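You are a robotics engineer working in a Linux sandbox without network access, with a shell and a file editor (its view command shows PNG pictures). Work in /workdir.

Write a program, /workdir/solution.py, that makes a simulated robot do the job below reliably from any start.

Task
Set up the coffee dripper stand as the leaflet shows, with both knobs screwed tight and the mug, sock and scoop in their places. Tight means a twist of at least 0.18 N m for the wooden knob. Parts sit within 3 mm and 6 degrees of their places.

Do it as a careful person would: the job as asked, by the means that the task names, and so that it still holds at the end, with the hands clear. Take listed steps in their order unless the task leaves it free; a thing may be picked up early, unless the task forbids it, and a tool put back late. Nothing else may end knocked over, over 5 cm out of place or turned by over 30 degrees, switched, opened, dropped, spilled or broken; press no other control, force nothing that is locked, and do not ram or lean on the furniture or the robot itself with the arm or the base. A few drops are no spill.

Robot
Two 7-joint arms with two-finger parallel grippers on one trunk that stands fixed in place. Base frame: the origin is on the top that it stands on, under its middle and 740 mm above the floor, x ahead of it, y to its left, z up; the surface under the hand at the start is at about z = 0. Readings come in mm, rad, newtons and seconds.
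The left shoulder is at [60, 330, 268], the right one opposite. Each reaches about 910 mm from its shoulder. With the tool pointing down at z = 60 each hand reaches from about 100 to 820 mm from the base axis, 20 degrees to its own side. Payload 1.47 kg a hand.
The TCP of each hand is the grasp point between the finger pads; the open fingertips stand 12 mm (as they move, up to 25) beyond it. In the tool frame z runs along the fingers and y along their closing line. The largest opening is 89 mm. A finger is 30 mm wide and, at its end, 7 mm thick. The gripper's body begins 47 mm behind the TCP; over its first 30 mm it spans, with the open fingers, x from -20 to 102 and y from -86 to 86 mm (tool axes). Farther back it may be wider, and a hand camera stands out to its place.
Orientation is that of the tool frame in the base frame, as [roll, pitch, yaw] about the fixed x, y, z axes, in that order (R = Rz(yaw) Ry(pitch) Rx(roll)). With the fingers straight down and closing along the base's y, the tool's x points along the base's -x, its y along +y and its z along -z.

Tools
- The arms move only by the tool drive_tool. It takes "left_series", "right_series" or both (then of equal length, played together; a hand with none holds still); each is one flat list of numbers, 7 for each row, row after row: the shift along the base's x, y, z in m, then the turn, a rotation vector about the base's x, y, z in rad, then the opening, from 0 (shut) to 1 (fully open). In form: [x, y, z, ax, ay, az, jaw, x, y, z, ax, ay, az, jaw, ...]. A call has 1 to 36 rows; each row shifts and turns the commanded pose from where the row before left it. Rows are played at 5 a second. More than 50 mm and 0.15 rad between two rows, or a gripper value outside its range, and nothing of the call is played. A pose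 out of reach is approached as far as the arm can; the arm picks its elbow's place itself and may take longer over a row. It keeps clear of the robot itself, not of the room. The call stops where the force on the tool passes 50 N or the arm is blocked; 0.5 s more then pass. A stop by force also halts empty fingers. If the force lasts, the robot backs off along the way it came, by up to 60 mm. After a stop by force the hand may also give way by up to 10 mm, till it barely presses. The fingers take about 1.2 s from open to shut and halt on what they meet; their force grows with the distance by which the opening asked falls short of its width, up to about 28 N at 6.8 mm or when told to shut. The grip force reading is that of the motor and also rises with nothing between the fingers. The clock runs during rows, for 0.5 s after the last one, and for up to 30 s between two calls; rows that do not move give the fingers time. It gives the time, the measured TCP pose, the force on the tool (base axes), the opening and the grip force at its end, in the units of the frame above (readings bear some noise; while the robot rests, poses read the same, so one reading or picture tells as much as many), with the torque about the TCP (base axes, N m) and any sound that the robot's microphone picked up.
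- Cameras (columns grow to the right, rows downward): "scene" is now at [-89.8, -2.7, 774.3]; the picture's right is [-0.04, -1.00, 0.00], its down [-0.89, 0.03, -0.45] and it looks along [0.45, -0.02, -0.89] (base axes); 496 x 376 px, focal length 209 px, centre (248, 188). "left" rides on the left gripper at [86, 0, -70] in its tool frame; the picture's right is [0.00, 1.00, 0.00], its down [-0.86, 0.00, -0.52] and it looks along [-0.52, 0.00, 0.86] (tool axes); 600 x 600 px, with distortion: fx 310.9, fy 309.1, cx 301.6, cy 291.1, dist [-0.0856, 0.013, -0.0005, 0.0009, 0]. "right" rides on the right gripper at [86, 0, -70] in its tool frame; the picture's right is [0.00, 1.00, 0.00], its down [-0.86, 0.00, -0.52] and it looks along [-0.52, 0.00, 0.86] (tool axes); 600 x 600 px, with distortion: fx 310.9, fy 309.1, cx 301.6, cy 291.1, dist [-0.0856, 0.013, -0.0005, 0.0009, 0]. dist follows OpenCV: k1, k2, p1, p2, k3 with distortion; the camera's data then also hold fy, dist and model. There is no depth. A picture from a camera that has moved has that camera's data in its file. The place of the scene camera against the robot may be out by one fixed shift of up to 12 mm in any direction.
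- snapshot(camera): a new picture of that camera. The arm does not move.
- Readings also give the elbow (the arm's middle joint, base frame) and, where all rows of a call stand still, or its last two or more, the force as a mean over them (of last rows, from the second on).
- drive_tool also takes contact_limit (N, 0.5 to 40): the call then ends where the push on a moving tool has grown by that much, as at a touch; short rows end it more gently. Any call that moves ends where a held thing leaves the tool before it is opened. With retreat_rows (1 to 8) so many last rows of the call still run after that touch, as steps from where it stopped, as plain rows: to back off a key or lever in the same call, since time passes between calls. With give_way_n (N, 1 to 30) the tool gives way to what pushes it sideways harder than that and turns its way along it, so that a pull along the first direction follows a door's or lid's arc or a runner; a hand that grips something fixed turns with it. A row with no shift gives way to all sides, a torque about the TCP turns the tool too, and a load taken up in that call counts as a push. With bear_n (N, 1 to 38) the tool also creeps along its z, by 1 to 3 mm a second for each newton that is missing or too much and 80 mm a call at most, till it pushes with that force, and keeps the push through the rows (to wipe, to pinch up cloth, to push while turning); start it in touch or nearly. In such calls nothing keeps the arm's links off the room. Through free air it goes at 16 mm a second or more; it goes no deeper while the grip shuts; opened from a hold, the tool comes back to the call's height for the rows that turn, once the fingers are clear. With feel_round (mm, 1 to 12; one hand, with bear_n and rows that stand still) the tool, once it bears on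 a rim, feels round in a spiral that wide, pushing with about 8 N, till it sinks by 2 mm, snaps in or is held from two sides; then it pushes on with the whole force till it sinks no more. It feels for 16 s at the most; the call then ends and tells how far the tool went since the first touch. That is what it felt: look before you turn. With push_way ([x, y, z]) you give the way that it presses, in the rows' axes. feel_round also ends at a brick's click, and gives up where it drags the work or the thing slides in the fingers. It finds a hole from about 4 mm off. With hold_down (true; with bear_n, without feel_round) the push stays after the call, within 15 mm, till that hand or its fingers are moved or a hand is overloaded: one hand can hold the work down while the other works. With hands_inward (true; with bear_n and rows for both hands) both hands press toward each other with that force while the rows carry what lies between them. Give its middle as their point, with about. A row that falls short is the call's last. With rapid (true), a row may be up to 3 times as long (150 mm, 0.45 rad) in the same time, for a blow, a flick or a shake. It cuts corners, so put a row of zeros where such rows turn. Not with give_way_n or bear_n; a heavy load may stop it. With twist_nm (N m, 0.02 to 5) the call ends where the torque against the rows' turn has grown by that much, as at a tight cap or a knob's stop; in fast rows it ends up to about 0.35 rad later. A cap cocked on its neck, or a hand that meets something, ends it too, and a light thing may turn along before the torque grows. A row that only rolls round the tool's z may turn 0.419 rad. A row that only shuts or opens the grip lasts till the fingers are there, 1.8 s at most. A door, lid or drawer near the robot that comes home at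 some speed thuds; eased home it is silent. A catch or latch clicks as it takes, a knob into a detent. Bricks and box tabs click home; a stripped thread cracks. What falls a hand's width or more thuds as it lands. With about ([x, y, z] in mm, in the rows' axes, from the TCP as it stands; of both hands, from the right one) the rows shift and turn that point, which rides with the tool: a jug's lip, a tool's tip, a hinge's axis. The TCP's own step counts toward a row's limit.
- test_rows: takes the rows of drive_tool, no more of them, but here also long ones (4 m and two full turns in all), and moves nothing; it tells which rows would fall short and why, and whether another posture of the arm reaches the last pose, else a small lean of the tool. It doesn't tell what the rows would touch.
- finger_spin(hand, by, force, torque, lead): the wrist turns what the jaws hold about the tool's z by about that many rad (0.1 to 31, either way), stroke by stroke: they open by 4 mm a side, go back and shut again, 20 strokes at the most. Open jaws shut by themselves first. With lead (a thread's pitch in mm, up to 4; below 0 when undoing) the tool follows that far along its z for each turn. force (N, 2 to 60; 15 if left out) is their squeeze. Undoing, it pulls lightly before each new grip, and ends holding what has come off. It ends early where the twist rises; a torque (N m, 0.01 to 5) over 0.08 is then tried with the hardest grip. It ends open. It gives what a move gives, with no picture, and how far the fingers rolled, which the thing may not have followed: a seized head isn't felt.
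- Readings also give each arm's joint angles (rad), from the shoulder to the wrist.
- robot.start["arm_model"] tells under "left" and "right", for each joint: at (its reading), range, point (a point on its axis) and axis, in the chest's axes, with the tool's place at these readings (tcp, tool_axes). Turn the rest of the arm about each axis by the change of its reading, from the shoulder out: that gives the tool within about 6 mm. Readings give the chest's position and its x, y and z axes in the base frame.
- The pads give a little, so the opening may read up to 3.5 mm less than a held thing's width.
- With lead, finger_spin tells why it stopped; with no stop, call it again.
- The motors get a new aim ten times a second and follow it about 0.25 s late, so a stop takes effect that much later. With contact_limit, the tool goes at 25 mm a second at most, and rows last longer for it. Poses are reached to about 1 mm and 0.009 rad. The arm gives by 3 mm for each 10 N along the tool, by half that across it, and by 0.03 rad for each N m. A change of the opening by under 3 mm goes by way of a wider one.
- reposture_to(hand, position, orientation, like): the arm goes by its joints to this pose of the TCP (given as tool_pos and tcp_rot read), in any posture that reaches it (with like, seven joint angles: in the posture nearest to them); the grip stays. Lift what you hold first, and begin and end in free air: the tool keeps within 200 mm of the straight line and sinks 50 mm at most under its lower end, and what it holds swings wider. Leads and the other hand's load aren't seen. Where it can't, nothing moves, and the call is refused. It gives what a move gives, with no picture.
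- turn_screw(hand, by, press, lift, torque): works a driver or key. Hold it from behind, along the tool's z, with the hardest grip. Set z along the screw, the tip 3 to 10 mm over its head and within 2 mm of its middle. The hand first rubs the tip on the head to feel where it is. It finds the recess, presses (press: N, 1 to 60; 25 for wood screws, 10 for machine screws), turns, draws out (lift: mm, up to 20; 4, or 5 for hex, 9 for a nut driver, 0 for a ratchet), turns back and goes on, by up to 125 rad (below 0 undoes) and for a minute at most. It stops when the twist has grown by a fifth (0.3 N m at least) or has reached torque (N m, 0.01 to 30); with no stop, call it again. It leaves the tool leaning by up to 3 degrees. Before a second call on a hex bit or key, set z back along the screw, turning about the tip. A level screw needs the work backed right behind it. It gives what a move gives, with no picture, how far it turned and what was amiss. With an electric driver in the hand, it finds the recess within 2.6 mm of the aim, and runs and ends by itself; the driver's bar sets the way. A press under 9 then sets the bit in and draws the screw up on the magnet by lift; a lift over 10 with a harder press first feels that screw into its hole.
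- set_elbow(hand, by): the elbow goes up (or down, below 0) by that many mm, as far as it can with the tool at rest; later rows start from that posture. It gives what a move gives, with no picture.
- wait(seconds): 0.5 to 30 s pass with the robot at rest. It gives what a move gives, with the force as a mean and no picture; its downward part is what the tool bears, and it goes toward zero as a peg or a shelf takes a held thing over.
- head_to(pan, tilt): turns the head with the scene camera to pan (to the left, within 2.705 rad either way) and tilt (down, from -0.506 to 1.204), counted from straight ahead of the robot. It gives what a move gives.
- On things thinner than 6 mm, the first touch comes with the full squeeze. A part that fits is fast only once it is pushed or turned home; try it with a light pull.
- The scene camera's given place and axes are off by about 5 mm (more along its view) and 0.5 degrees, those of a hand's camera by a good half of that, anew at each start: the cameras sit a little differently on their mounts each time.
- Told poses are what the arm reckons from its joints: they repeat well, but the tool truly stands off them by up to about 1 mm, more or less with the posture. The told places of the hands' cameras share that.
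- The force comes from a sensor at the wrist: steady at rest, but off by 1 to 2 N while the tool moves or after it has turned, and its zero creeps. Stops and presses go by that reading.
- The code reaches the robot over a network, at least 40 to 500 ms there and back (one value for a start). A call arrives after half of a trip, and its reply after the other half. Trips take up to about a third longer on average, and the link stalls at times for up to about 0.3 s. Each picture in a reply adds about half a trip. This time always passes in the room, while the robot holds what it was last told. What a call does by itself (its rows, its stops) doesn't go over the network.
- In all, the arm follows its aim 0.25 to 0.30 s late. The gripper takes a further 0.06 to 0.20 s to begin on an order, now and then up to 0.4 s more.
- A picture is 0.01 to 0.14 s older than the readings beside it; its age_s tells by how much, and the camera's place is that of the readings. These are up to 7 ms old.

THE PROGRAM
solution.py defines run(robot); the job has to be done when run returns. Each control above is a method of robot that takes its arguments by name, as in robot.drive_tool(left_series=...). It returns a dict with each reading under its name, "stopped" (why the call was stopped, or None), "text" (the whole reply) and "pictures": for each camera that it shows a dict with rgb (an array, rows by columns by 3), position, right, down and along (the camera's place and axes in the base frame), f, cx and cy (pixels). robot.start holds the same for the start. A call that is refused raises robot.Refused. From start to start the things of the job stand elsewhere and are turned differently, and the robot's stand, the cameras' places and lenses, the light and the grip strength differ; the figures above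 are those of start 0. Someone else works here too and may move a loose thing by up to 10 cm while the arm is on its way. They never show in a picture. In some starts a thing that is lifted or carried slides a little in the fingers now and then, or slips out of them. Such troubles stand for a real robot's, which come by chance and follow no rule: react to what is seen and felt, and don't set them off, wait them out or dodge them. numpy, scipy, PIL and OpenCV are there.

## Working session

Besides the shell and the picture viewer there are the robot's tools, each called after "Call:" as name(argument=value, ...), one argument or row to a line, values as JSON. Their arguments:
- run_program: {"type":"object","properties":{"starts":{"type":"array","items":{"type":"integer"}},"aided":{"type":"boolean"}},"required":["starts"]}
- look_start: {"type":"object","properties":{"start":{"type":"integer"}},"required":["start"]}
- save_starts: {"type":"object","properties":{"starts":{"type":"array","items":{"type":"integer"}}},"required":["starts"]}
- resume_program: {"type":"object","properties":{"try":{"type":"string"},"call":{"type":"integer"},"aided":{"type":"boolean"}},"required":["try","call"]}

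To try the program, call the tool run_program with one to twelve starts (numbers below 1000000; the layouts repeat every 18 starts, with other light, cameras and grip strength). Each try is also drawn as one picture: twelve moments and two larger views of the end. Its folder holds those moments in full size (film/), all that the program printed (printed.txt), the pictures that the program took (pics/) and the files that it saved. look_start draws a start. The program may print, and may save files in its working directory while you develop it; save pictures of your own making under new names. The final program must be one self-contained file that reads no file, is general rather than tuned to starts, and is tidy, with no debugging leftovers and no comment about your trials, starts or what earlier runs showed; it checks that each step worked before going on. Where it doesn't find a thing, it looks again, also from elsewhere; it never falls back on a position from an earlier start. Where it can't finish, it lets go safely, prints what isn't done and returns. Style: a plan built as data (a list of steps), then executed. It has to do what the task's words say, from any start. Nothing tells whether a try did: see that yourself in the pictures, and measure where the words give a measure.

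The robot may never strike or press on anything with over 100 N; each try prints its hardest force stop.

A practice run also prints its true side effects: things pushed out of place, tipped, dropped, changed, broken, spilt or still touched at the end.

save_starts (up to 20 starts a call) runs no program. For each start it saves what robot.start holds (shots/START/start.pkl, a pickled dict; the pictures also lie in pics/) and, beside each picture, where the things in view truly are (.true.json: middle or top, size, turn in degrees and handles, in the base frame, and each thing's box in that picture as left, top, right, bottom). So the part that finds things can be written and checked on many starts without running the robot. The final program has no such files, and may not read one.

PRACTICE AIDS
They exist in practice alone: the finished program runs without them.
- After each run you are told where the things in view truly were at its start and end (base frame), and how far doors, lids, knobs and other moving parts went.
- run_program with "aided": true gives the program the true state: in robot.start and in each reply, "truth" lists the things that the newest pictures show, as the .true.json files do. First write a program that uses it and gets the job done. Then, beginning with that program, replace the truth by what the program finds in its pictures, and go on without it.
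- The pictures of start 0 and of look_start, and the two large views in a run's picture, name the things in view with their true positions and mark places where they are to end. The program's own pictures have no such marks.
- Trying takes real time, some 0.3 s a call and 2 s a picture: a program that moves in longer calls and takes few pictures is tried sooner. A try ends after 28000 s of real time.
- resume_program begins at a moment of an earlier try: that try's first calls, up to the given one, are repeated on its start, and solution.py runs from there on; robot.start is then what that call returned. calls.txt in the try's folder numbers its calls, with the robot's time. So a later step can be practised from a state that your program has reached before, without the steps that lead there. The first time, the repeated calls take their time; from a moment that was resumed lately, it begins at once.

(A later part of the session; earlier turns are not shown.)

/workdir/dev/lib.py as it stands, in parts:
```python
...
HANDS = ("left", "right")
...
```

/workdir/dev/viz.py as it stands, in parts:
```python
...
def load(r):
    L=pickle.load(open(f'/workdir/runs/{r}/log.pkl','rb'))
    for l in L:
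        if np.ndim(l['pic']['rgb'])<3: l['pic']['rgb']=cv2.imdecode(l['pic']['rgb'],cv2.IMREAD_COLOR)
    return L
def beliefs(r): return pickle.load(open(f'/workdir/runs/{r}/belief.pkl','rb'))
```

Call:
run_program(
  starts=[0],
  aided=true,
)

```text
start 0: the program ran to its end; ended at 79 s after 43 calls; force stops 0; side effects: none; picture: runs/019_start0/film.png
truly, at the start (base frame, mm): dripper base middle [194.0, 159.0, 11.0], turned 143.0 degrees; dripper post middle [214.0, -31.0, 10.0], turned 48.0 degrees; dripper post middle [182.0, -102.0, 10.0], turned 45.0 degrees; dripper top middle [347.0, 319.0, 7.0], turned -146.0 degrees; enamel mug middle [204.0, -267.0, 33.0], turned -47.0 degrees; cotton coffee sock middle [380.0, 66.0, 15.0], turned 176.0 degrees; coffee scoop middle [558.0, 120.0, 9.0], turned -17.0 degrees; wooden knob middle [460.0, -106.0, 13.0], turned -75.0 degrees; wooden knob middle [401.0, 215.0, 13.0], turned -40.0 degrees; leaflet middle [282.0, 536.0, 133.0], turned 47.0 degrees; scoop block middle [679.0, 283.0, 13.0], turned 45.0 degrees; clay beaker middle [64.0, -106.0, 46.0], turned 45.0 degrees
truly, at the end (base frame, mm): dripper base middle [194.0, 159.0, 11.0], turned 143.0 degrees; dripper post middle [214.0, -31.0, 10.0], turned 48.0 degrees; dripper post middle [182.0, -102.0, 10.0], turned 45.0 degrees; dripper top middle [347.0, 319.0, 7.0], turned -146.0 degrees; enamel mug middle [204.0, -267.0, 33.0], turned -47.0 degrees; cotton coffee sock middle [380.0, 66.0, 15.0], turned 176.0 degrees; coffee scoop middle [558.0, 120.0, 9.0], turned -17.0 degrees; wooden knob middle [460.0, -106.0, 13.0], turned -75.0 degrees; wooden knob middle [401.0, 215.0, 13.0], turned -40.0 degrees;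 clay beaker middle [64.0, -106.0, 46.0], turned 45.0 degrees
truly, parts that move: inner terrace door slides from 0 (shut) to 2200 (open) mm: 1150 at the start, 1150 to 1150 on the way, 1150 at the end; middle terrace door slides from 0 (shut) to 1120 (open) mm: 0 at the start, 0 to 0 on the way, 0 at the end
could not start there is no free way for the arm
could not start there is no free way for the arm
could not start there is no free way for the arm
left at [-0.45  0.34  1.82  2.23 -0.06  0.81 -2.56] tcp [ 139. -141.  217.] to [254. -50. 245.]
   ok [ 0.09  0.01 -0.09 -0.   -0.01  0.    0.01]
could not start there is no free way for the arm
left at [ 0.26  0.2   0.9   2.21 -0.17  0.98 -1.19] tcp [234. -57. 115.] to [265.  48. 177.]
   ok [ 0.07  0.07 -0.05 -0.   -0.06  0.01  0.06]
could not start there is no free way for the arm
right at [ 1.16  0.06  1.62  2.63 -0.79  1.18 -1.43] tcp [-125. -121.   80.] to [-123.  -86.  127.]
   ok [ 0.02  0.01 -0.02 -0.   -0.01  0.01  0.01]
right at [ 1.2   0.05  1.58  2.63 -0.78  1.18 -1.44] tcp [-126. -122.   81.] to [-167.  -24.  385.]
   ok [ 0.01  0.   -0.01  0.   -0.   -0.    0.  ]
could not start there is no free way for the arm
right at [ 2.64 -0.6   0.09  1.9   0.04  1.84 -1.75] tcp [-188. -239.  458.] to [ -37. -129.  563.]
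   ok [-1.04  0.52  0.24 -0.5  -2.55 -3.27  2.52]
```

```bash
cd /workdir; cut -c1-200 runs/018_start135/trace.txt
```

```text
  18   31    loose base 5 0.98/847 belief [374.4  60.9  11. ] -160/0 true [376.0, 59.0, 11.0] -160/0
  18   31    loose top 5 0.89/729 belief [458.  276.9   7. ] -33/0 true [459.0, 276.0, 7.0] 147/0
  18   31    loose post A 5 0.96/280 belief [198.    7.9  10. ] 178/90 true [199.0, 8.0, 10.0] 44/90
  18   31    loose post B 5 0.98/265 belief [149.1 -39.2  10. ] 79/90 true [151.0, -41.0, 10.0] 38/90
  18   31    loose mug 5 0.84/235 belief [ 333.5 -203.3   33. ] 52/0 true [335.0, -204.0, 33.0] 51/0
  18   31    loose beaker 5 0.66/125 
  18   31    loose sock 5 0.98/138 belief [  77.9 -129.7   58.6] -1/3 true [80.0, -129.0, 60.0] -1/0
  18   31    loose block 5 0.98/201 
  18   31    loose scoop 5 0.77/97 belief [746.1 316.8  10.2] 176/87 true [746.0, 316.0, 8.0] -3/86
  18   31    loose knob A 5 0.68/203 belief [549.7  42.5  12.5] -0/0 true [551.0, 43.0, 13.0] 53/0
  18   31    loose knob B 5 0.78/118 belief [572.6 397.5  12.5] 0/0 true [574.0, 396.0, 13.0] 25/0
  35   91    loose base 6 0.90/2069 belief [375.3  60.1  11. ] -160/0 true [376.0, 59.0, 11.0] -160/0
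  35   91 == mug into the recess
  37   99    loose mug 1 0.73/174 belief [ 333.6 -204.    33. ] 50/0 true [335.0, -204.0, 33.0] 51/0
  37   99   leg mug ('left', True, np.float64(3.7)) cpu 0
  42  109    still mug True [1.5 1.5] belief [ 334.8 -203.3   33. ] 51/0 true [335.0, -204.0, 33.0] 51/0
  45  113    still mug True [0.4 2. ] belief [ 334.7 -203.5   33. ] 49/0 true [335.0, -204.0, 33.0] 51/0
  46  116    grip left 57.0 57
  56  134    on stand mug 3 0.71/439 [ 1.5 23.6  1.2  2.4] belief [377.1  67.8  74.8] 83/1 true [378.0, 67.0, 74.0] 82/0
  60  140    lower True [-0.5 -0.5  0.5]
  62  140    on stand mug 2 0.79/259 [ 0.3  0.8  0.4 -0.3] belief [379.3  66.9  51.8] 80/0 true [379.0, 66.0, 51.0] 80/0
  68  152    on stand mug 2 0.73/263 [ 4.7  1.5  5.  -1.5] belief [379.4  68.   53.4] 79/5 true [379.0, 66.0, 51.0] 80/0
  68  152   TROUBLE the mug does not sit well
  68  152 == mug into the recess
  70  157    loose mug 1 0.86/133 belief [378.7  66.   52. ] 80/2 true [379.0, 66.0, 51.0] 80/0
  70  157   leg mug ('right', True, np.float64(4.1)) cpu 0
  75  166    still mug True [0.8 0.1] belief [378.3  65.3  52. ] 80/2 true [379.0, 66.0, 51.0] 80/0
  78  170    still mug True [0.6 2.8] belief [378.9  64.7  52. ] 78/2 true [379.0, 66.0, 51.0] 80/0
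  79  172    grip right 57.0 57
  87  184    on stand mug 3 0.72/462 [ 0.4 24.7  2.2  1. ] belief [379.2  66.   75.3] 82/2 true [379.0, 67.0, 75.0] 83/2
  92  193    lower True [-0.3  0.1  0.4]
  94  193    on stand mug 2 0.92/237 [ 0.5  0.7  0.8 -0.6] belief [379.   63.9  51.8] 80/1 true [379.0, 66.0, 51.0] 81/0
 100  205    on stand mug 2 0.80/276 [1.6 0.9 1.7 0.4] belief [378.5  66.2  52.2] 81/2 true [379.0, 66.0, 51.0] 81/0
 100  205   checked mug True [0.  0.  0.  0.4]
 102  210    loose post A 1 0.99/234 belief [198.5   8.8  10. ] -75/90 true [199.0, 8.0, 10.0] 44/90
 104  213    loose post B 1 0.99/241 belief [150.  -39.2  10. ] -71/90 true [151.0, -41.0, 10.0] 38/90
 104  213   leg post A ('right', True, np.float64(4.6)) cpu 0
 104  213   leg post B ('left', False, np.float64(11.2)) cpu 1
 104  213   leg post B ('left', False, np.float64(10.8)) cpu 1
 104  213   leg post A ('right', True, np.float64(5.1)) cpu 0
 104  213   leg post A ('right', True, np.float64(5.1)) cpu 0
 104  213   leg post B ('left', False, np.float64(10.6)) cpu 1
 104  213   leg post B ('left', False, np.float64(11.3)) cpu 1
 104  213   leg post A ('right', True, np.float64(4.6)) cpu 0
 104  213 == left post into its socket
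 106  223    loose post A 1 1.00/236 belief [198.8   8.9  10. ] -69/90 true [199.0, 8.0, 10.0] 44/90
 106  223   leg post A ('right', True, np.float64(4.6)) cpu 0
 109  229    still post A True [0.3 0.1] belief [198.8   9.1  10. ] -72/90 true [199.0, 8.0, 10.0] 44/90
 112  233    still post A True [0.2 0. ] belief [198.7   9.3  10. ] -48/90 true [199.0, 8.0, 10.0] 44/90
 113  235    grip right 20.0 20
 116  241   TROUBLE the post A slipped out of the fingers
 116  241 == left post into its socket
 118  244    loose post A 1 0.07/164 belief [230.8 -18.7  10. ] 0/90 true [210.0, -17.0, 10.0] 33/90
 118  244    FIND AGAIN post A
 118  244    loose post A 1 0.98/243 belief [209.1 -16.2  10. ] -40/90 true [210.0, -17.0, 10.0] 33/90
 121  252    loose post A 1 0.97/176 belief [209.9 -16.7  10. ] -102/90 true [210.0, -17.0, 10.0] 33/90
 121  252   leg post A ('right', True, np.float64(4.7)) cpu 0
 124  257    still post A True [0.3 0. ] belief [209.7 -16.8  10. ] -78/90 true [210.0, -17.0, 10.0] 33/90
 127  260    still post A True [0.4 0. ] belief [209.6 -16.4  10. ] -65/90 true [210.0, -17.0, 10.0] 33/90
 128  263    grip right 20.0 20
 136  278    on stand post A 3 0.91/692 [  0.9  42.    0.1 -90.9] belief [441.   77.2 160.1] 109/0 true [441.0, 78.0, 160.0] 20/0
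 144  291    lower True [1.1 0.9 0. ]
 146  291    on stand post A 2 0.88/452 [  0.7   0.9   0.6 -88.6] belief [441.6  78.2 119. ] 111/1 true [441.0, 78.0, 118.0] 21/0
 150  296    on stand post A 2 0.91/552 [  2.9   1.3   0.2 -87.7] belief [440.9  78.5 119.3] 112/0 true [441.0, 78.0, 118.0] 21/0
 150  296   checked post A True [  0.    0.    0.  -87.7]
 150  296 == right post into its socket
 153  304    loose post B 1 0.99/216 belief [150.3 -40.7  10. ] -74/90 true [151.0, -41.0, 10.0] 38/90
 153  304   leg post B ('left', False, np.float64(11.3)) cpu 1
 160  317    still post B True [0.7 0.1] belief [151.2 -40.6  10. ] -67/90 true [151.0, -41.0, 10.0] 38/90
 164  322    still post B True [0.1 0. ] belief [151.  -40.6  10. ] -71/90 true [151.0, -41.0, 10.0] 38/90
 165  324    grip left 20.0 20
 170  336 == right post into its socket
 172  339    loose post B 1 0.98/232 belief [178.7  30.8  10. ] -12/90 true [180.0, 30.0, 10.0] 0/90
 172  339   leg post B ('right', True, np.float64(4.8)) cpu 0
 176  348    still post B True [0.9 0. ] belief [179.6  30.5  10. ] -42/90 true [180.0, 30.0, 10.0] 0/90
 180  353    still post B True [0.2 0. ] belief [179.5  30.7  10. ] -65/90 true [180.0, 30.0, 10.0] 0/90
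 181  355    grip right 20.0 20
 190  372    on stand post B 3 0.96/653 [ 17.9  45.8   8.3 -89.9] belief [314.   29.5 162.7] 110/8 true [314.0, 30.0, 162.0] 20/8
 190  372   TROUBLE the post B has shifted in the fingers
 190  372 == right post into its socket
 190  372   leg post B ('right', True, np.float64(3.7)) cpu 0
 199  389    on stand post B 3 0.98/690 [  0.6  44.5   0.2 -89.7] belief [314.7  32.5 162.5] 110/0 true [314.0, 32.0, 162.0] 20/0
 226  424    lower False [ 0.1 -1.3 18.9]
 227  425   TROUBLE the post B did not go in
 227  425 == right post into its socket
 227  425   leg post B ('right', True, np.float64(6.7)) cpu 1
 235  437    on stand post B 3 0.94/712 [  1.6  44.8   0.5 -90.5] belief [315.2  31.9 162.8] 109/0 true [315.0, 32.0, 163.0] 20/1
 250  458    lower True [-1.2 -0.2 -0.4]
 252  458    on stand post B 2 0.90/475 [  1.3  -0.1   0.1 -90.4] belief [314.4  32.1 117.9] 109/0 true [314.0, 32.0, 118.0] 20/0
 256  464    on stand post B 2 0.92/552 [  0.8  -0.3   0.2 -90. ] belief [314.5  31.2 117.7] 110/0 true [314.0, 32.0, 118.0] 20/0
 256  464   checked post B True [  0.   0.   0. -90.]
 256  464 == top over the studs
 260  472    loose top 1 0.86/335 belief [459.4 277.3   7. ] -33/0 true [459.0, 276.0, 7.0] 147/0
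 260  472   leg top ('left', True, np.float64(3.7)) cpu 0
 265  483    still top True [1.2 0. ] belief [458.3 277.    7. ] -33/0 true [459.0, 276.0, 7.0] 147/0
 268  487    still top True [0.5 0.1] belief [458.4 276.5   7. ] -33/0 true [459.0, 276.0, 7.0] 147/0
 269  489    grip left 18.5 20.6
 280  508    on stand top 3 0.72/696 [  1.6  39.1   0.4 179.3] belief [377.7  53.6 253.1] 19/0 true [378.0, 53.0, 253.0] -161/1
 287  520    lower True [-0.3  0.1  0.6]
 289  520    on stand top 2 0.74/415 [   0.9   -0.     0.3 -179.6] belief [376.7  55.  214. ] 20/0 true [377.0, 54.0, 214.0] -160/0
 293  526    on stand top 2 0.76/501 [  1.6   0.1   0.4 180. ] belief [376.8  54.5 214.1] 20/0 true [377.0, 54.0, 214.0] -160/0
 293  526   checked top True [  0.   0.   0. 180.]
 297  533    loose knob A 1 0.61/84 belief [550.7  43.2  12.5] -0/0 true [551.0, 43.0, 13.0] 53/0
 299  537    loose knob B 1 0.63/84 belief [572.5 396.6  12.5] -0/0 true [574.0, 396.0, 13.0] 25/0
 299  537   leg knob A ('left', True, np.float64(4.5)) cpu 0
 299  537   leg knob B ('left', True, np.float64(4.1)) cpu 0
 299  537   leg knob B ('left', True, np.float64(4.4)) cpu 0
 299  537   leg knob A ('left', True, np.float64(4.4)) cpu 0
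 299  537   leg knob A ('left', True, np.float64(4.2)) cpu 0
 299  537   leg knob B ('left', True, np.float64(4.4)) cpu 0
 299  537   leg knob B ('left', True, np.float64(4.1)) cpu 0
 299  537   leg knob A ('left', True, np.float64(4.5)) cpu 0
 299  537 == left knob screwed tight
 301  542    loose knob A 1 0.67/84 belief [550.3  43.9  12.5] -0/0 true [551.0, 43.0, 13.0] 53/0
 301  542   leg knob A ('left', True, np.float64(4.5)) cpu 0
 306  553    still knob A True [0.8 0. ] belief [551.1  43.8  12.5] -0/0 true [551.0, 43.0, 13.0] 53/0
 309  557    still knob A True [0.7 0. ] belief [551.3  44.4  12.5] 0/0 true [551.0, 43.0, 13.0] 53/0
 310  559    grip left 27.8 27.5
 322  584    on stand knob A 3 0.59/143 [ 0.6 23.9  1.3 -0.1] belief [441.8  78.2 257.4] -160/1 true [441.0, 79.0, 257.0] -107/0
 322  584    on stand knob A 3 0.59/143 [ 0.6 23.9  1.4 -0.1] belief [441.8  78.3 257.4] -160/1 true [441.0, 79.0, 257.0] -107/0
 327  597    lower True [ 0.5 -0.1  6. ]
 329  597    on stand knob A 2 0.28/76 [ 0.4  6.   0.1 -0.1] belief [441.5  78.6 239.5] -160/0 true [441.0, 79.0, 240.0] -107/0
 330  600   TROUBLE the knob A did not go in
 330  600 == left knob screwed tight
 330  600   leg knob A ('left', True, np.float64(3.7)) cpu 0
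 337  614    on stand knob A 3 0.78/89 [ 3.  24.1  0.3 59.9] belief [438.9  78.9 257.6] -100/0 true [440.0, 78.0, 258.0] -47/1
 363  648    lower False [ 0.7 -1.4 12.4]
 364  649   TROUBLE the knob A did not go in
 364  649 == left knob screwed tight
 364  649   leg knob A ('left', True, np.float64(3.7)) cpu 0
 373  666    on stand knob A 3 0.45/119 [ 2.2 25.5  0.3 90. ] belief [440.9  81.2 259. ] -70/0 true [442.0, 81.0, 271.0] -11/0
 373  666    on stand knob A 3 0.53/106 [ 1.2 28.4 11.8 90.1] belief [437.3  78.9 261.7] -70/12 true [442.0, 81.0, 271.0] -11/0
 373  666   TROUBLE the knob A has shifted in the fingers
 373  666 == left knob screwed tight
 373  666   leg knob A ('left', True, np.float64(3.8)) cpu 0
 382  691    on stand knob A 3 0.76/135 [  6.4  33.5  10.1 119.7] belief [444.8  84.4 266.9] -40/10 true [444.0, 84.0, 267.0] 18/12
 382  691   TROUBLE the knob A has shifted in the fingers
 382  691 == left knob screwed tight
 382  691   leg knob A None cpu 1
 385  701   TROUBLE no way was found to carry the knob A
 385  701 == left knob screwed tight
 387  704    loose knob A 1 0.00/0 belief [445.2  84.6 255.4] -40/10 true [444.0, 84.0, 267.0] 18/12
 387  704    FIND AGAIN knob A
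 387  704    loose knob A 1 0.40/30 belief [442.2 -76.4  13.7] -15/90 true [444.0, 84.0, 267.0] 18/12
 402  736    loose knob A 4 0.55/20 belief [-35.  431.2  13.7] 158/90 true [574.0, 396.0, 13.0] 25/0
 409  752    loose knob A 1 0.10/79 belief [-35.  431.2  13.7] 158/90 true [574.0, 396.0, 13.0] 25/0
 409  752    FIND AGAIN knob A
 431  809    loose knob A 7 0.31/49 belief [915.2 247.2  13.7] -179/90 true [574.0, 396.0, 13.0] 25/0
 442  834   TROUBLE the knob A is nowhere to be seen
 444  841 VERDICT mug [0 1 0] t0 y-0; post A [  5 -39   7] t22; post B [ 1 -4  0] t3; top [  7 -42   3] t12; knob A [ 132  318 -220] t0; knob B [ 260  365 -220] t0; sock [-288 -211 -129] t0 y159; scoo
```

View /workdir/runs/018_start135/film.png

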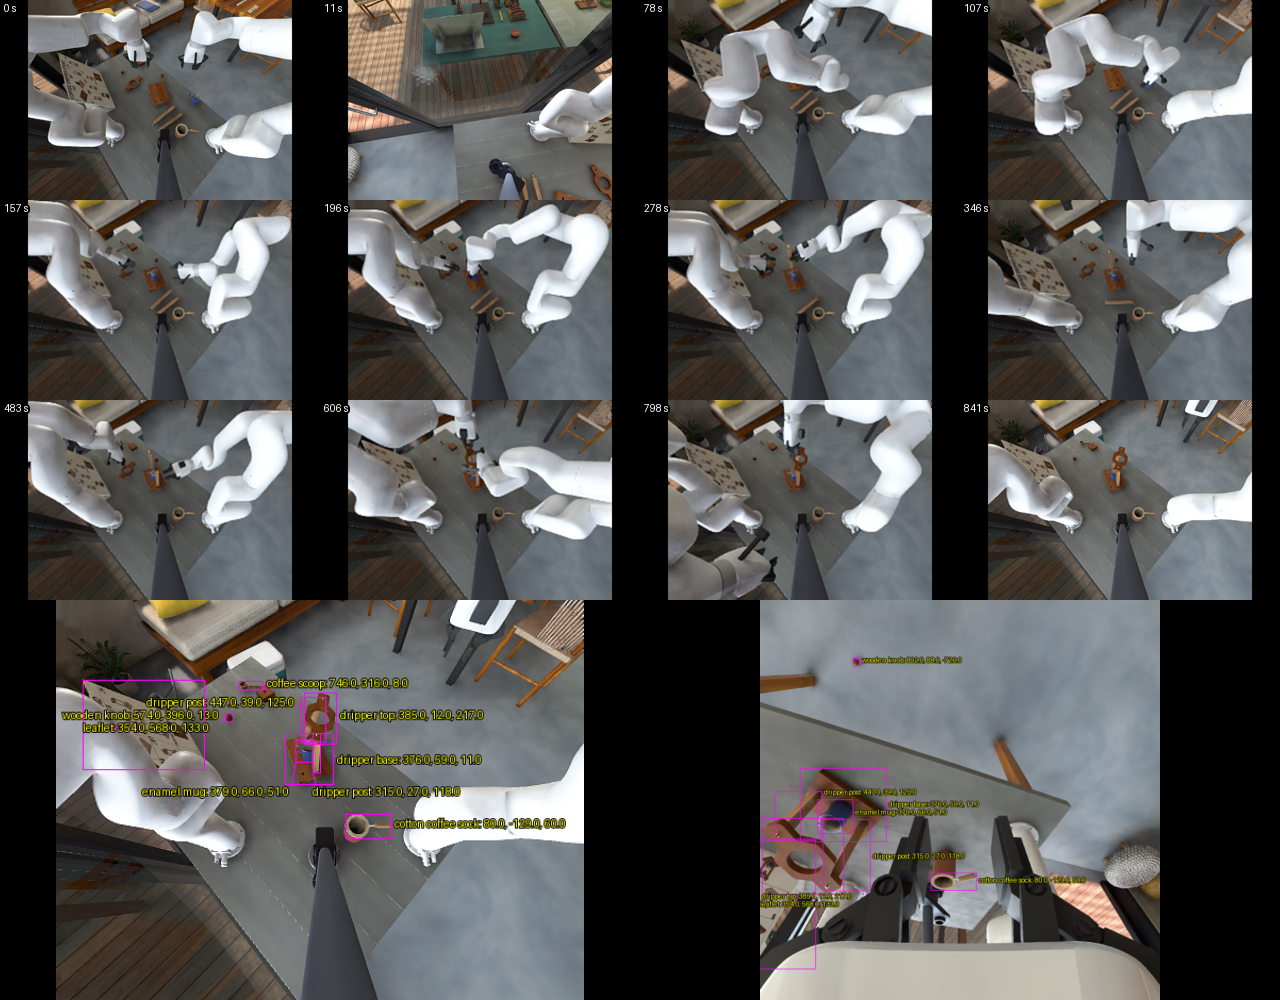

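```bash
cd /workdir/dev; export OMP_NUM_THREADS=1 OPENBLAS_NUM_THREADS=1; cat > calls.py <<'E'
from data import *
def calls(run,a,b,names=()):
    B=beliefs(run); L={l['call']:l for l in pickle.load(open(f'/workdir/runs/{run}/log.pkl','rb'))}
    for k in range(a,b+1):
        if k not in B: break
        c,arg=B[k-1]['next']; s=B[k]['state']; h=arg.get('hand') or arg.get('camera') or ('left' if 'left_series' in arg else 'right')
        if c=='snapshot':
            print(k,'snap',h,'; '.join('%s %s y%.0f t%.0f'%(t['name'].split()[-1],np.int_(t['centre']),t['yaw'],t['tilt']) for t in L[k]['truth'] or [] if any(n in t['name'] for n in names))); continue
        if h not in HANDS: print(k,c); continue
        rows=np.reshape(arg.get(h+'_series',[0]*7),(-1,7))
        print(k,c[:5],h[0],B[k-1]['stack'][1 if c!='drive_tool' else 2],B[k-1]['stack'][3],len(rows),(rows.sum(0)[:3]*1000).round(1),{x:y for x,y in arg.items() if x in('contact_limit','twist_nm','bear_n')} or '','->',np.array(s[h+'_tool_pos']),'o',s[h+'_opening'],'F',np.array(s[h+'_force']),'STOP' if s.get('stopped') else '')
if __name__=='__main__': calls(sys.argv[1],int(sys.argv[2]),int(sys.argv[3]),sys.argv[4:])
E
python3 calls.py 018_start135 320 387 post top knob
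```

```text
320 repos r <genexpr> travel 1 [0 0 0]  -> [265.4  35.6 321.9] o 38.1 F [-1.2 -0.6 -0.1] 
321 snap right post [442  78 118] y21 t0; post [314  32 118] y20 t0; top [377  54 214] y-160 t0; knob [574 396  13] y25 t0; knob [441  79 257] y-107 t0
322 snap left post [442  78 118] y21 t0; post [314  32 118] y20 t0; top [377  54 214] y-160 t0; knob [574 396  13] y25 t0; knob [441  79 257] y-107 t0
323 drive l fit_in carry 1 [-0.9  0.8  1.1]  -> [441.6  79.7 279.2] o 27.8 F [-0.4  0.   0.1] 
324 drive l lower new 1 [ -0.8   0.2 -13.2]  -> [440.4  80.4 266.1] o 27.8 F [-0.4  0.  -0.3] 
325 drive l lower new 3 [ 0.4 -0.5 -0.1]  -> [440.4  79.7 265.6] o 27.8 F [-0.3  0.1 -0.5] 
326 drive l lower new 3 [0.4 0.2 0.4]  -> [441.1  80.  266. ] o 27.8 F [-0.3  0.1 -0.4] 
327 drive l lower new 5 [ -0.3  -0.1 -16. ] {'contact_limit': 4.0} -> [441.3  79.8 260. ] o 27.8 F [0.3 0.1 0.6] STOP
328 snap left post [441  78 118] y21 t0; post [314  32 118] y20 t0; top [377  55 214] y-159 t0; knob [574 396  13] y25 t0; knob [441  79 240] y-107 t0
329 snap right post [441  78 118] y21 t0; post [314  32 118] y20 t0; top [377  55 214] y-159 t0; knob [574 396  13] y25 t0; knob [441  79 240] y-107 t0
330 drive l fit_in carry 3 [ 0.  0. 19.]  -> [440.6  80.5 279.6] o 27.8 F [ 0.1 -0.5 -1.8] 
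331 repos l <genexpr> travel 1 [0 0 0]  -> [439.9  78.7 278.9] o 27.8 F [-0.4 -0.1 -1.4] 
332 repos r <genexpr> travel 1 [0 0 0]  -> [322.5  13.5 292.8] o 38.1 F [-1.3 -0.6 -0.9] 
333 snap right post [441  78 137] y81 t1; post [314  31 118] y20 t0; top [377  53 225] y-159 t8; knob [574 396  13] y25 t0; knob [440  78 258] y-47 t1
334 repos r <genexpr> travel 1 [0 0 0]  -> [339.7 -25.4 259.9] o 38.1 F [-0.6 -0.2 -1.3] 
335 repos r <genexpr> travel 1 [0 0 0]  -> [419.8 -46.4 309.4] o 38.1 F [ 0.3 -0.3 -0.3] 
336 snap right post [441  78 137] y81 t1; post [314  32 118] y20 t0; top [377  54 225] y-160 t8; knob [574 396  13] y25 t0; knob [440  78 258] y-47 t1
337 snap left post [441  78 137] y81 t1; post [314  32 118] y20 t0; top [377  54 225] y-160 t8; knob [574 396  13] y25 t0; knob [440  78 258] y-47 t1
338 drive l fit_in carry 1 [2.2 2.3 0.9]  -> [441.9  80.8 279.9] o 27.8 F [-0.6 -0.5 -1.8] 
339 drive l lower new 1 [  0.2   0.2 -13.1]  -> [444.4  80.7 274.6] o 27.8 F [-0.2 -0.3 11.1] 
340 drive l lower new 3 [-2.3  0.3 -7.8]  -> [443.4  80.7 268.8] o 27.8 F [-0.3 -0.4 16. ] 
341 drive l lower new 3 [-1.3  0.3 -2. ]  -> [442.1  80.7 267.6] o 27.8 F [ 0.4 -0.7 16.5] 
342 drive l lower new 3 [-0.   0.3 -0.8]  -> [442.2  81.2 266.7] o 27.8 F [ 0.  -0.5 16.5] 
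343 drive l lower new 4 [ -0.1  -0.2 -15.9] {'contact_limit': 4.0} -> [443.1  80.4 264.5] o 27.8 F [-0.1 -0.3 -1.4] STOP
344 drive l lower new 1 [-1.   0.6  2.3]  -> [441.7  80.5 266.7] o 27.8 F [-0.1 -0.4 -1.4] 
345 drive l lower new 1 [1.5 0.5 0.1]  -> [443.1  81.1 267.4] o 27.8 F [ 0.4 -0.6 -1.5] 
346 drive l lower new 3 [ 0.1 -0.1 -0.6]  -> [443.3  80.9 266.1] o 27.8 F [-0.1  0.  -1.6] 
347 drive l lower new 3 [-0.1  0.1  0.7]  -> [443.4  80.8 266.6] o 27.8 F [ 0.1 -0.4 -1.4] 
348 drive l lower new 4 [ -0.2   0.2 -15.8] {'contact_limit': 4.0} -> [443.5  81.2 263.3] o 27.8 F [0.  0.  0.1] STOP
349 drive l lower new 1 [-0.3 -0.2  3.5]  -> [442.3  81.3 266.6] o 27.8 F [-0.1  0.1 -1.6] 
350 drive l lower new 1 [-1.3 -0.3  0.2]  -> [441.5  81.  267.3] o 27.8 F [ 0.1  0.  -1.9] 
351 drive l lower new 3 [-0.5 -0.  -0.5]  -> [441.2  80.8 266.5] o 27.8 F [-0.1  0.  -1.7] 
352 drive l lower new 4 [ -0.2   0.2 -15.7] {'contact_limit': 4.0} -> [441.2  80.9 263.1] o 27.8 F [ 0.1 -0.3  0.3] STOP
353 drive l lower new 1 [-0.2  0.1  3.7]  -> [441.3  80.8 266.6] o 27.8 F [-0.2 -0.3 -1.6] 
354 drive l lower new 1 [0.8 1.3 0.2]  -> [441.2  82.2 267.8] o 27.8 F [-0.2 -0.1  0. ] 
355 drive l lower new 3 [ 0.9 -0.1 -1. ]  -> [441.9  81.8 266.5] o 27.8 F [-0.3  0.  -0.2] 
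356 drive l lower new 4 [  0.2   0.3 -15.7] {'contact_limit': 4.0} -> [442.1  81.8 265.1] o 27.8 F [0.  0.1 0.3] STOP
357 drive l lower new 1 [-0.   0.3  1.7]  -> [442.5  82.4 267.7] o 27.8 F [ 0.1 -0.2 -0.3] 
358 drive l lower new 1 [-0.4 -2.5 -0.9]  -> [441.5  79.9 266.1] o 27.8 F [ 0.3  0.2 -0.2] 
359 drive l lower new 3 [ 0.6 -0.   0.7]  -> [442.8  80.  267. ] o 27.8 F [ 0.  -0.2 -0.2] 
360 drive l lower new 3 [-0.7 -0.1 -0.2]  -> [441.6  80.1 267. ] o 27.8 F [ 0.3  0.2 -0.3] 
361 drive l lower new 3 [ 0.5 -0.2 -0.2]  -> [442.4  80.1 266.7] o 27.8 F [ 0.  -0.1 -0.4] 
362 drive l lower new 4 [ -0.3  -0.2 -15.9] {'contact_limit': 4.0} -> [441.9  79.7 265.2] o 27.8 F [0.2 0.  0.7] STOP
363 drive l lower new 1 [0.2 0.2 1.6]  -> [442.8  79.6 267.2] o 27.8 F [ 0.   0.3 -0.5] 
364 drive l fit_in carry 2 [ 0.   0.  12.6]  -> [442.8  79.8 279.6] o 27.8 F [-0.1  0.2  0. ] 
365 repos r <genexpr> travel 1 [0 0 0]  -> [334.4  -4.3 420.6] o 38.1 F [-0.1 -0.3 -0.2] 
366 repos r <genexpr> travel 1 [0 0 0]  -> [ 261.9 -160.5  459. ] o 38.1 F [-0.6 -0.3 -0.7] 
367 repos l <genexpr> travel 1 [0 0 0]  -> [442.   81.7 280.2] o 27.8 F [0.1 0.  0.3] 
368 repos r <genexpr> travel 1 [0 0 0]  -> [415.5 -43.1 309.5] o 38.1 F [-0.2 -0.5 -0.7] 
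369 snap right post [441  79 133] y84 t1; post [314  32 118] y20 t0; top [377  54 223] y-161 t6; knob [574 396  13] y25 t0; knob [442  81 271] y-11 t0
370 repos r <genexpr> travel 1 [0 0 0]  -> [405.5 -35.6 296.6] o 38.1 F [-0.5 -0.2 -1.2] 
371 repos r <genexpr> travel 1 [0 0 0]  -> [401.6 -33.3 317.9] o 38.1 F [-0.9 -0.7 -1. ] 
372 snap right post [441  79 133] y84 t1; post [314  32 118] y20 t0; top [377  54 223] y-161 t6; knob [574 396  13] y25 t0; knob [442  81 271] y-11 t0
373 snap left post [441  79 133] y84 t1; post [314  32 118] y20 t0; top [377  54 223] y-161 t6; knob [574 396  13] y25 t0; knob [442  81 271] y-11 t0
374 repos r <genexpr> travel 1 [0 0 0]  -> [372.1 -13.1 394.8] o 38.1 F [-0.8 -0.4 -0.8] 
375 repos r <genexpr> travel 1 [0 0 0]  -> [ 261.5 -160.8  458.9] o 38.1 F [-0.2 -0.4 -0.4] 
376 repos l <genexpr> travel 1 [0 0 0]  -> [444.8  85.9 276.3] o 27.8 F [0.  0.5 0.1] 
377 repos r <genexpr> travel 1 [0 0 0]  -> [369.6  18.4 351.2] o 38.1 F [-1.  -1.  -0.2] 
378 snap right post [441  79 133] y84 t1; post [314  32 118] y20 t0; top [377  54 223] y-161 t6; knob [574 396  13] y25 t0; knob [444  84 267] y18 t12
379 repos r <genexpr> travel 1 [0 0 0]  -> [398.2 -56.9 270.2] o 38.1 F [-0.5 -0.4 -1.1] 
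380 repos r <genexpr> travel 1 [0 0 0]  -> [415.3 -46.8 310.1] o 38.1 F [-0.2 -0.3 -0.8] 
381 snap right post [441  79 133] y84 t1; post [314  32 118] y20 t0; top [377  54 223] y-161 t6; knob [574 396  13] y25 t0; knob [444  84 267] y18 t12
382 snap left post [441  79 133] y84 t1; post [314  32 118] y20 t0; top [377  54 223] y-161 t6; knob [574 396  13] y25 t0; knob [444  84 267] y18 t12
383 drive l put_away carry 36 [   0.     0.  -142.6] {'contact_limit': 4.0} -> [445.1  86.1 264.8] o 27.8 F [-0.1  0.3  1.6] STOP
384 drive l let_go put_away 2 [0. 0. 0.]  -> [445.   86.  264.6] o 46.2 F [ 0.1 -0.1  0. ] 
385 drive l let_go put_away 6 [ 6.1  8.1 54.1]  -> [450.8  94.4 318.7] o 46.2 F [-0.3 -0.1  0.2] 
386 repos l <genexpr> travel 1 [0 0 0]  -> [428.5  72.9 415.6] o 46.2 F [ 0.  -0.2  0.1] 
387 snap left post [447  39 125] y65 t22; post [315  27 118] y20 t3; top [385  12 217] y171 t12; knob [574 396  13] y25 t0; knob [ 802   88 -726] y39 t90
```

```bash
cd /workdir/dev; export OMP_NUM_THREADS=1 OPENBLAS_NUM_THREADS=1; python3 calls.py 018_start135 199 252 post base | cut -c1-190; cd ..; grep -h -A1 "lower" runs/018_*/trace.txt | grep -v "^--" | paste - - | awk '{print $4,$5,$6,$7,$8,$9,"|",$10,$11,$12,$13,$14,$15,$16,$17,$18,$19,$20,$21,$22}' | grep knob
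```

```text
199 snap right base [376  59  11] y-160 t0; post [441  78 118] y21 t0; post [314  32 162] y20 t0
200 drive r fit_in carry 1 [ 0.5 -0.6  0.5]  -> [321.   12.2 165.9] o 20.0 F [ 0.3  0.  -0.2] 
201 drive r lower new 2 [  0.6   0.9 -26.2]  -> [322.1  13.5 139.5] o 20.0 F [0.6 0.3 0. ] 
202 drive r lower new 3 [-0.5 -0.4  0.2]  -> [321.9  13.4 139.6] o 20.0 F [0.5 0.2 0. ] 
203 drive r lower new 6 [ -0.3  -0.3 -22.9] {'contact_limit': 4.0} -> [321.2  13.2 134.2] o 20.0 F [-0.4  0.1 -0.8] STOP
204 drive r lower new 1 [ 0.4 -0.1  5.5]  -> [321.   13.2 139.9] o 20.0 F [-0.3  0.  -0.7] 
205 drive r lower new 1 [ 1.7 -0.1 -0.2]  -> [323.6  13.4 139.6] o 20.0 F [ 0.1  0.2 -0.6] 
206 drive r lower new 3 [-0.9 -0.3  0.1]  -> [322.3  12.3 140.4] o 20.0 F [ 0.   0.1 -0.5] 
207 drive r lower new 3 [ 0.4  0.8 -0.7]  -> [323.2  13.1 139.3] o 20.0 F [ 0.2  0.1 -0.6] 
208 drive r lower new 3 [-0.5  0.   0.4]  -> [322.1  13.4 139.2] o 20.0 F [-0.2  0.3 -0.7] 
209 drive r lower new 3 [ 0.6 -0.3  0.5]  -> [323.3  13.2 140. ] o 20.0 F [ 0.   0.4 -0.7] 
210 drive r lower new 6 [ -0.6  -0.1 -23.3] {'contact_limit': 4.0} -> [323.1  13.5 136.1] o 20.0 F [ 0.2 -0.5  0.9] STOP
211 drive r lower new 1 [-0.4 -0.4  3.6]  -> [322.6  12.1 139.5] o 20.0 F [ 0.1 -0.2 -0.5] 
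212 drive r lower new 1 [-2.1  1.   0.2]  -> [320.4  13.6 139.7] o 20.0 F [ 0.3 -0.6 -0.3] 
213 drive r lower new 6 [  0.1  -0.5 -23. ] {'contact_limit': 4.0} -> [320.3  13.4 134.3] o 20.0 F [ 0.3  0.  -0.3] STOP
214 drive r lower new 1 [ 0.2 -0.3  5.4]  -> [319.9  13.3 139.7] o 20.0 F [ 0.4  0.1 -0.5] 
215 drive r lower new 1 [1.7 0.9 0. ]  -> [322.5  14.5 139.5] o 20.0 F [ 0.3  0.1 -0.4] 
216 drive r lower new 3 [-0.9 -0.3  0.2]  -> [321.1  14.2 139.5] o 20.0 F [ 0.2  0.1 -0.3] 
217 drive r lower new 3 [0.5 0.  0.2]  -> [321.7  14.2 140.7] o 20.0 F [ 0.3  0.1 -0.3] 
218 drive r lower new 3 [-0.1  0.  -1. ]  -> [321.7  13.9 139.6] o 20.0 F [ 0.1  0.1 -0.3] 
219 drive r lower new 6 [ -0.1   0.3 -22.9] {'contact_limit': 4.0} -> [321.5  14.1 136.2] o 20.0 F [-0.3  0.   0.6] STOP
220 drive r lower new 1 [0.1 0.1 3.5]  -> [321.5  13.8 139.1] o 20.0 F [-0.1  0.2 -0.3] 
221 drive r lower new 1 [ 0.1 -1.8  0.6]  -> [321.5  11.6 140.2] o 20.0 F [-0.1  0.1 -0.5] 
222 drive r lower new 3 [ 0.1  0.4 -0.5]  -> [321.7  12.9 140.1] o 20.0 F [ 0.   0.  -0.8] 
223 drive r lower new 3 [-0.1 -0.9 -0.4]  -> [321.9  11.8 139. ] o 20.0 F [ 0.3  0.1 -0.4] 
224 drive r lower new 3 [-0.3  0.2  0.7]  -> [321.7  11.9 140. ] o 20.0 F [ 0.  -0.2 -0.6] 
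225 drive r lower new 6 [ -0.1   0.1 -23.3] {'contact_limit': 4.0} -> [321.9  12.1 136.3] o 20.0 F [-0.1  0.2  0.5] STOP
226 drive r lower new 1 [-0.3 -0.1  3.4]  -> [321.7  11.8 139.6] o 20.0 F [ 0.1  0.6 -0.4] 
227 drive r fit_in carry 4 [ 0.   0.  26.1]  -> [321.2  11.6 165.5] o 20.0 F [ 0.   0.2 -0.6] 
228 repos r <genexpr> travel 1 [0 0 0]  -> [321.5  12.9 165.1] o 20.0 F [ 0.   0.2 -0.5] 
229 repos l <genexpr> travel 1 [0 0 0]  -> [325.6 139.8 143.8] o 40.0 F [ 0.4 -0.1 -0.4] 
230 snap left base [376  59  11] y-160 t0; post [441  78 118] y21 t0; post [315  32 163] y20 t1
231 repos l <genexpr> travel 1 [0 0 0]  -> [235.9 118.6 343.3] o 40.0 F [ 0.   0.1 -0.1] 
232 repos l <genexpr> travel 1 [0 0 0]  -> [229.   58.5 285.9] o 40.0 F [0.  0.  0.2] 
233 repos l <genexpr> travel 1 [0 0 0]  -> [225.6  33.  160.2] o 40.0 F [0.1 0.7 0.6] 
234 snap left base [376  59  11] y-160 t0; post [441  78 118] y21 t0; post [315  32 163] y20 t1
235 snap right base [376  59  11] y-160 t0; post [441  78 118] y21 t0; post [315  32 163] y20 t1
236 drive r fit_in carry 1 [0.4 0.7 0.1]  -> [322.1  13.8 165.5] o 20.0 F [ 0.1 -0.3 -0.2] 
237 drive r lower new 2 [ -0.2  -0.3 -25.5]  -> [322.4  13.3 139.8] o 20.0 F [ 0.1  0.2 -0.7] 
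238 drive r lower new 3 [-0.5  0.2  0.2]  -> [321.1  13.5 140.6] o 20.0 F [ 0.2  0.3 -0.1] 
239 drive r lower new 3 [ 0.8 -0.  -0.6]  -> [321.9  13.6 139.5] o 20.0 F [0.  0.2 0. ] 
240 drive r lower new 6 [ -0.   -0.1 -22.5] {'contact_limit': 4.0} -> [321.9  13.6 135.9] o 20.0 F [-0.3  0.   0.7] STOP
241 drive r lower new 1 [-0.  -0.1  4.1]  -> [321.8  13.5 140. ] o 20.0 F [ 0.1  0.  -0.9] 
242 drive r lower new 1 [ 1.2 -0.  -0. ]  -> [322.9  13.4 139.7] o 20.0 F [ 0.3  0.3 -1. ] 
243 drive r lower new 6 [  0.1   0.1 -22.7] {'contact_limit': 4.0} -> [322.7  13.7 135.9] o 20.0 F [-0.5 -0.5  1. ] STOP
244 drive r lower new 1 [ 0.3 -0.2  4.1]  -> [323.6  13.6 139.9] o 20.0 F [-0.1 -0.2 -0.4] 
245 drive r lower new 1 [-2.8 -0.1  0.1]  -> [320.4  12.5 139.5] o 20.0 F [-0.3 -0.2 -0.5] 
246 drive r lower new 3 [0.4 1.  0.5]  -> [321.6  13.6 140.4] o 20.0 F [-0.3 -0.4 -0.3] 
247 drive r lower new 3 [-0.8 -0.1 -0.4]  -> [320.4  13.7 140.4] o 20.0 F [ 0.  -0.1 -0.5] 
248 drive r lower new 3 [ 0.4 -0.2 -0.4]  -> [320.6  13.4 139.7] o 20.0 F [-0.4  0.  -0.5] 
249 drive r lower new 6 [  0.2   0.1 -22.7] {'contact_limit': 4.0} -> [320.4  13.3 120.7] o 20.0 F [-0.1 -0.6  1. ] STOP
250 drive r new fit_in 6 [0. 0. 0.] {'bear_n': 15} -> [320.7  13.3 120.6] o 20.0 F [-1.7 -2.9 12.8] 
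251 snap left base [376  59  11] y-160 t0; post [441  78 118] y21 t0; post [314  32 118] y20 t0
252 snap right base [376  59  11] y-160 t0; post [441  78 118] y21 t0; post [314  32 118] y20 t0
True [0.1 0.3 6.2] 301 595 | on stand knob A 2 0.63/89 [ 1.2 5. 1.8 -0.1] belief [189.2
True [ 0.3 -0.1 6.2] 430 | 924 on stand knob B 2 0.90/94 [ 1.5 6.2 0.6 119.9] belief
True [-0.1 0.5 5.9] 354 749 | on stand knob A 2 0.94/95 [ 0.7 5.9 0.2 -0. ] belief
True [-0.1 0.5 6.8] 452 987 | on stand knob B 2 0.94/95 [2.4 6.9 1. 0.3] belief [265.8 132.6
True [ 0.8 -0.3 6.3] 292 | 562 on stand knob B 2 0.83/93 [0.7 6. 0.5 0. ] belief
True [1.5 0.2 5.4] 397 811 | on stand knob A 2 0.62/101 [0.5 5.5 0.6 0.1] belief [281.5 185.7
True [0.4 0.3 5.6] 219 422 | on stand knob A 2 0.75/106 [ 0.5 5. 0.9 -0.4] belief [377.6
True [ 0.6 -0.2 6.3] 314 | 624 on stand knob B 2 0.63/94 [0.7 6.6 0.5 0.4] belief [477.9
True [1.4 0.2 6.7] 217 396 | on stand knob A 2 0.45/115 [ 1.5 6.7 0.5 -0.3] belief [393.
True [ 0.2 -0.2 5.2] 326 | 618 on stand knob B 2 0.59/74 [ 2.8 7. 0.7 -0.2] belief
True [-0.2 -0.3 4.6] 235 441 | on stand knob A 2 0.61/108 [1. 4.9 0.9 0.2] belief [128.5 106.2
True [0.3 0.4 6.5] 342 650 | on stand knob B 2 0.92/102 [ 0.3 7. 0.4 -29.9] belief [176.4
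True [-0.2 0.1 5. ] 313 | 572 on stand knob A 2 0.52/118 [ 0.7 4.8 1.2 -0.2] belief
True [ 0.6 -0.3 4.8] 414 | 791 on stand knob B 2 0.68/88 [ 1.3 6.4 0.2 -0.2] belief
True [-0.3 0.6 5.7] 249 570 | on stand knob A 2 0.96/74 [ 1.7 6.4 0. -30.1] belief [151.
True [-0.3 0.4 6.5] 359 796 | on stand knob B 2 0.90/42 [ 0.1 6.5 0.3 -90. ] belief
True [ 0.6 -0.2 5.4] 229 | 444 on stand knob A 2 0.64/74 [1.9 6.3 0.7 0. ] belief
True [ 0.2 -0.5 5.1] 331 | 671 on stand knob B 2 0.62/76 [ 1.5 7.3 0.7 -0.1] belief
True [ 0.5 -0.1 6. ] | 329 597 on stand knob A 2 0.28/76 [ 0.4 6. 0.1 -0.1]
False [ 0.7 -1.4 12.4] 364 | 649 TROUBLE the knob A did not go in    
True [0.2 0.1 4.8] 293 600 | on stand knob A 2 0.75/93 [0.4 5. 1.4 0.2] belief [319.3 8.3
True [-0.1 -0.3 5.4] 382 821 | on stand knob B 2 0.85/26 [ 0.5 5.2 0.3 -60.2] belief [452.4
True [ 0.4 -0.4 5.3] 368 | 629 on stand knob A 2 0.65/78 [0.5 5.9 0.8 0.2] belief [421.3
True [-0.1 0. 6.1] 466 821 | on stand knob B 2 0.79/101 [ 0.6 6.1 0.3 30.3] belief [495.1
```

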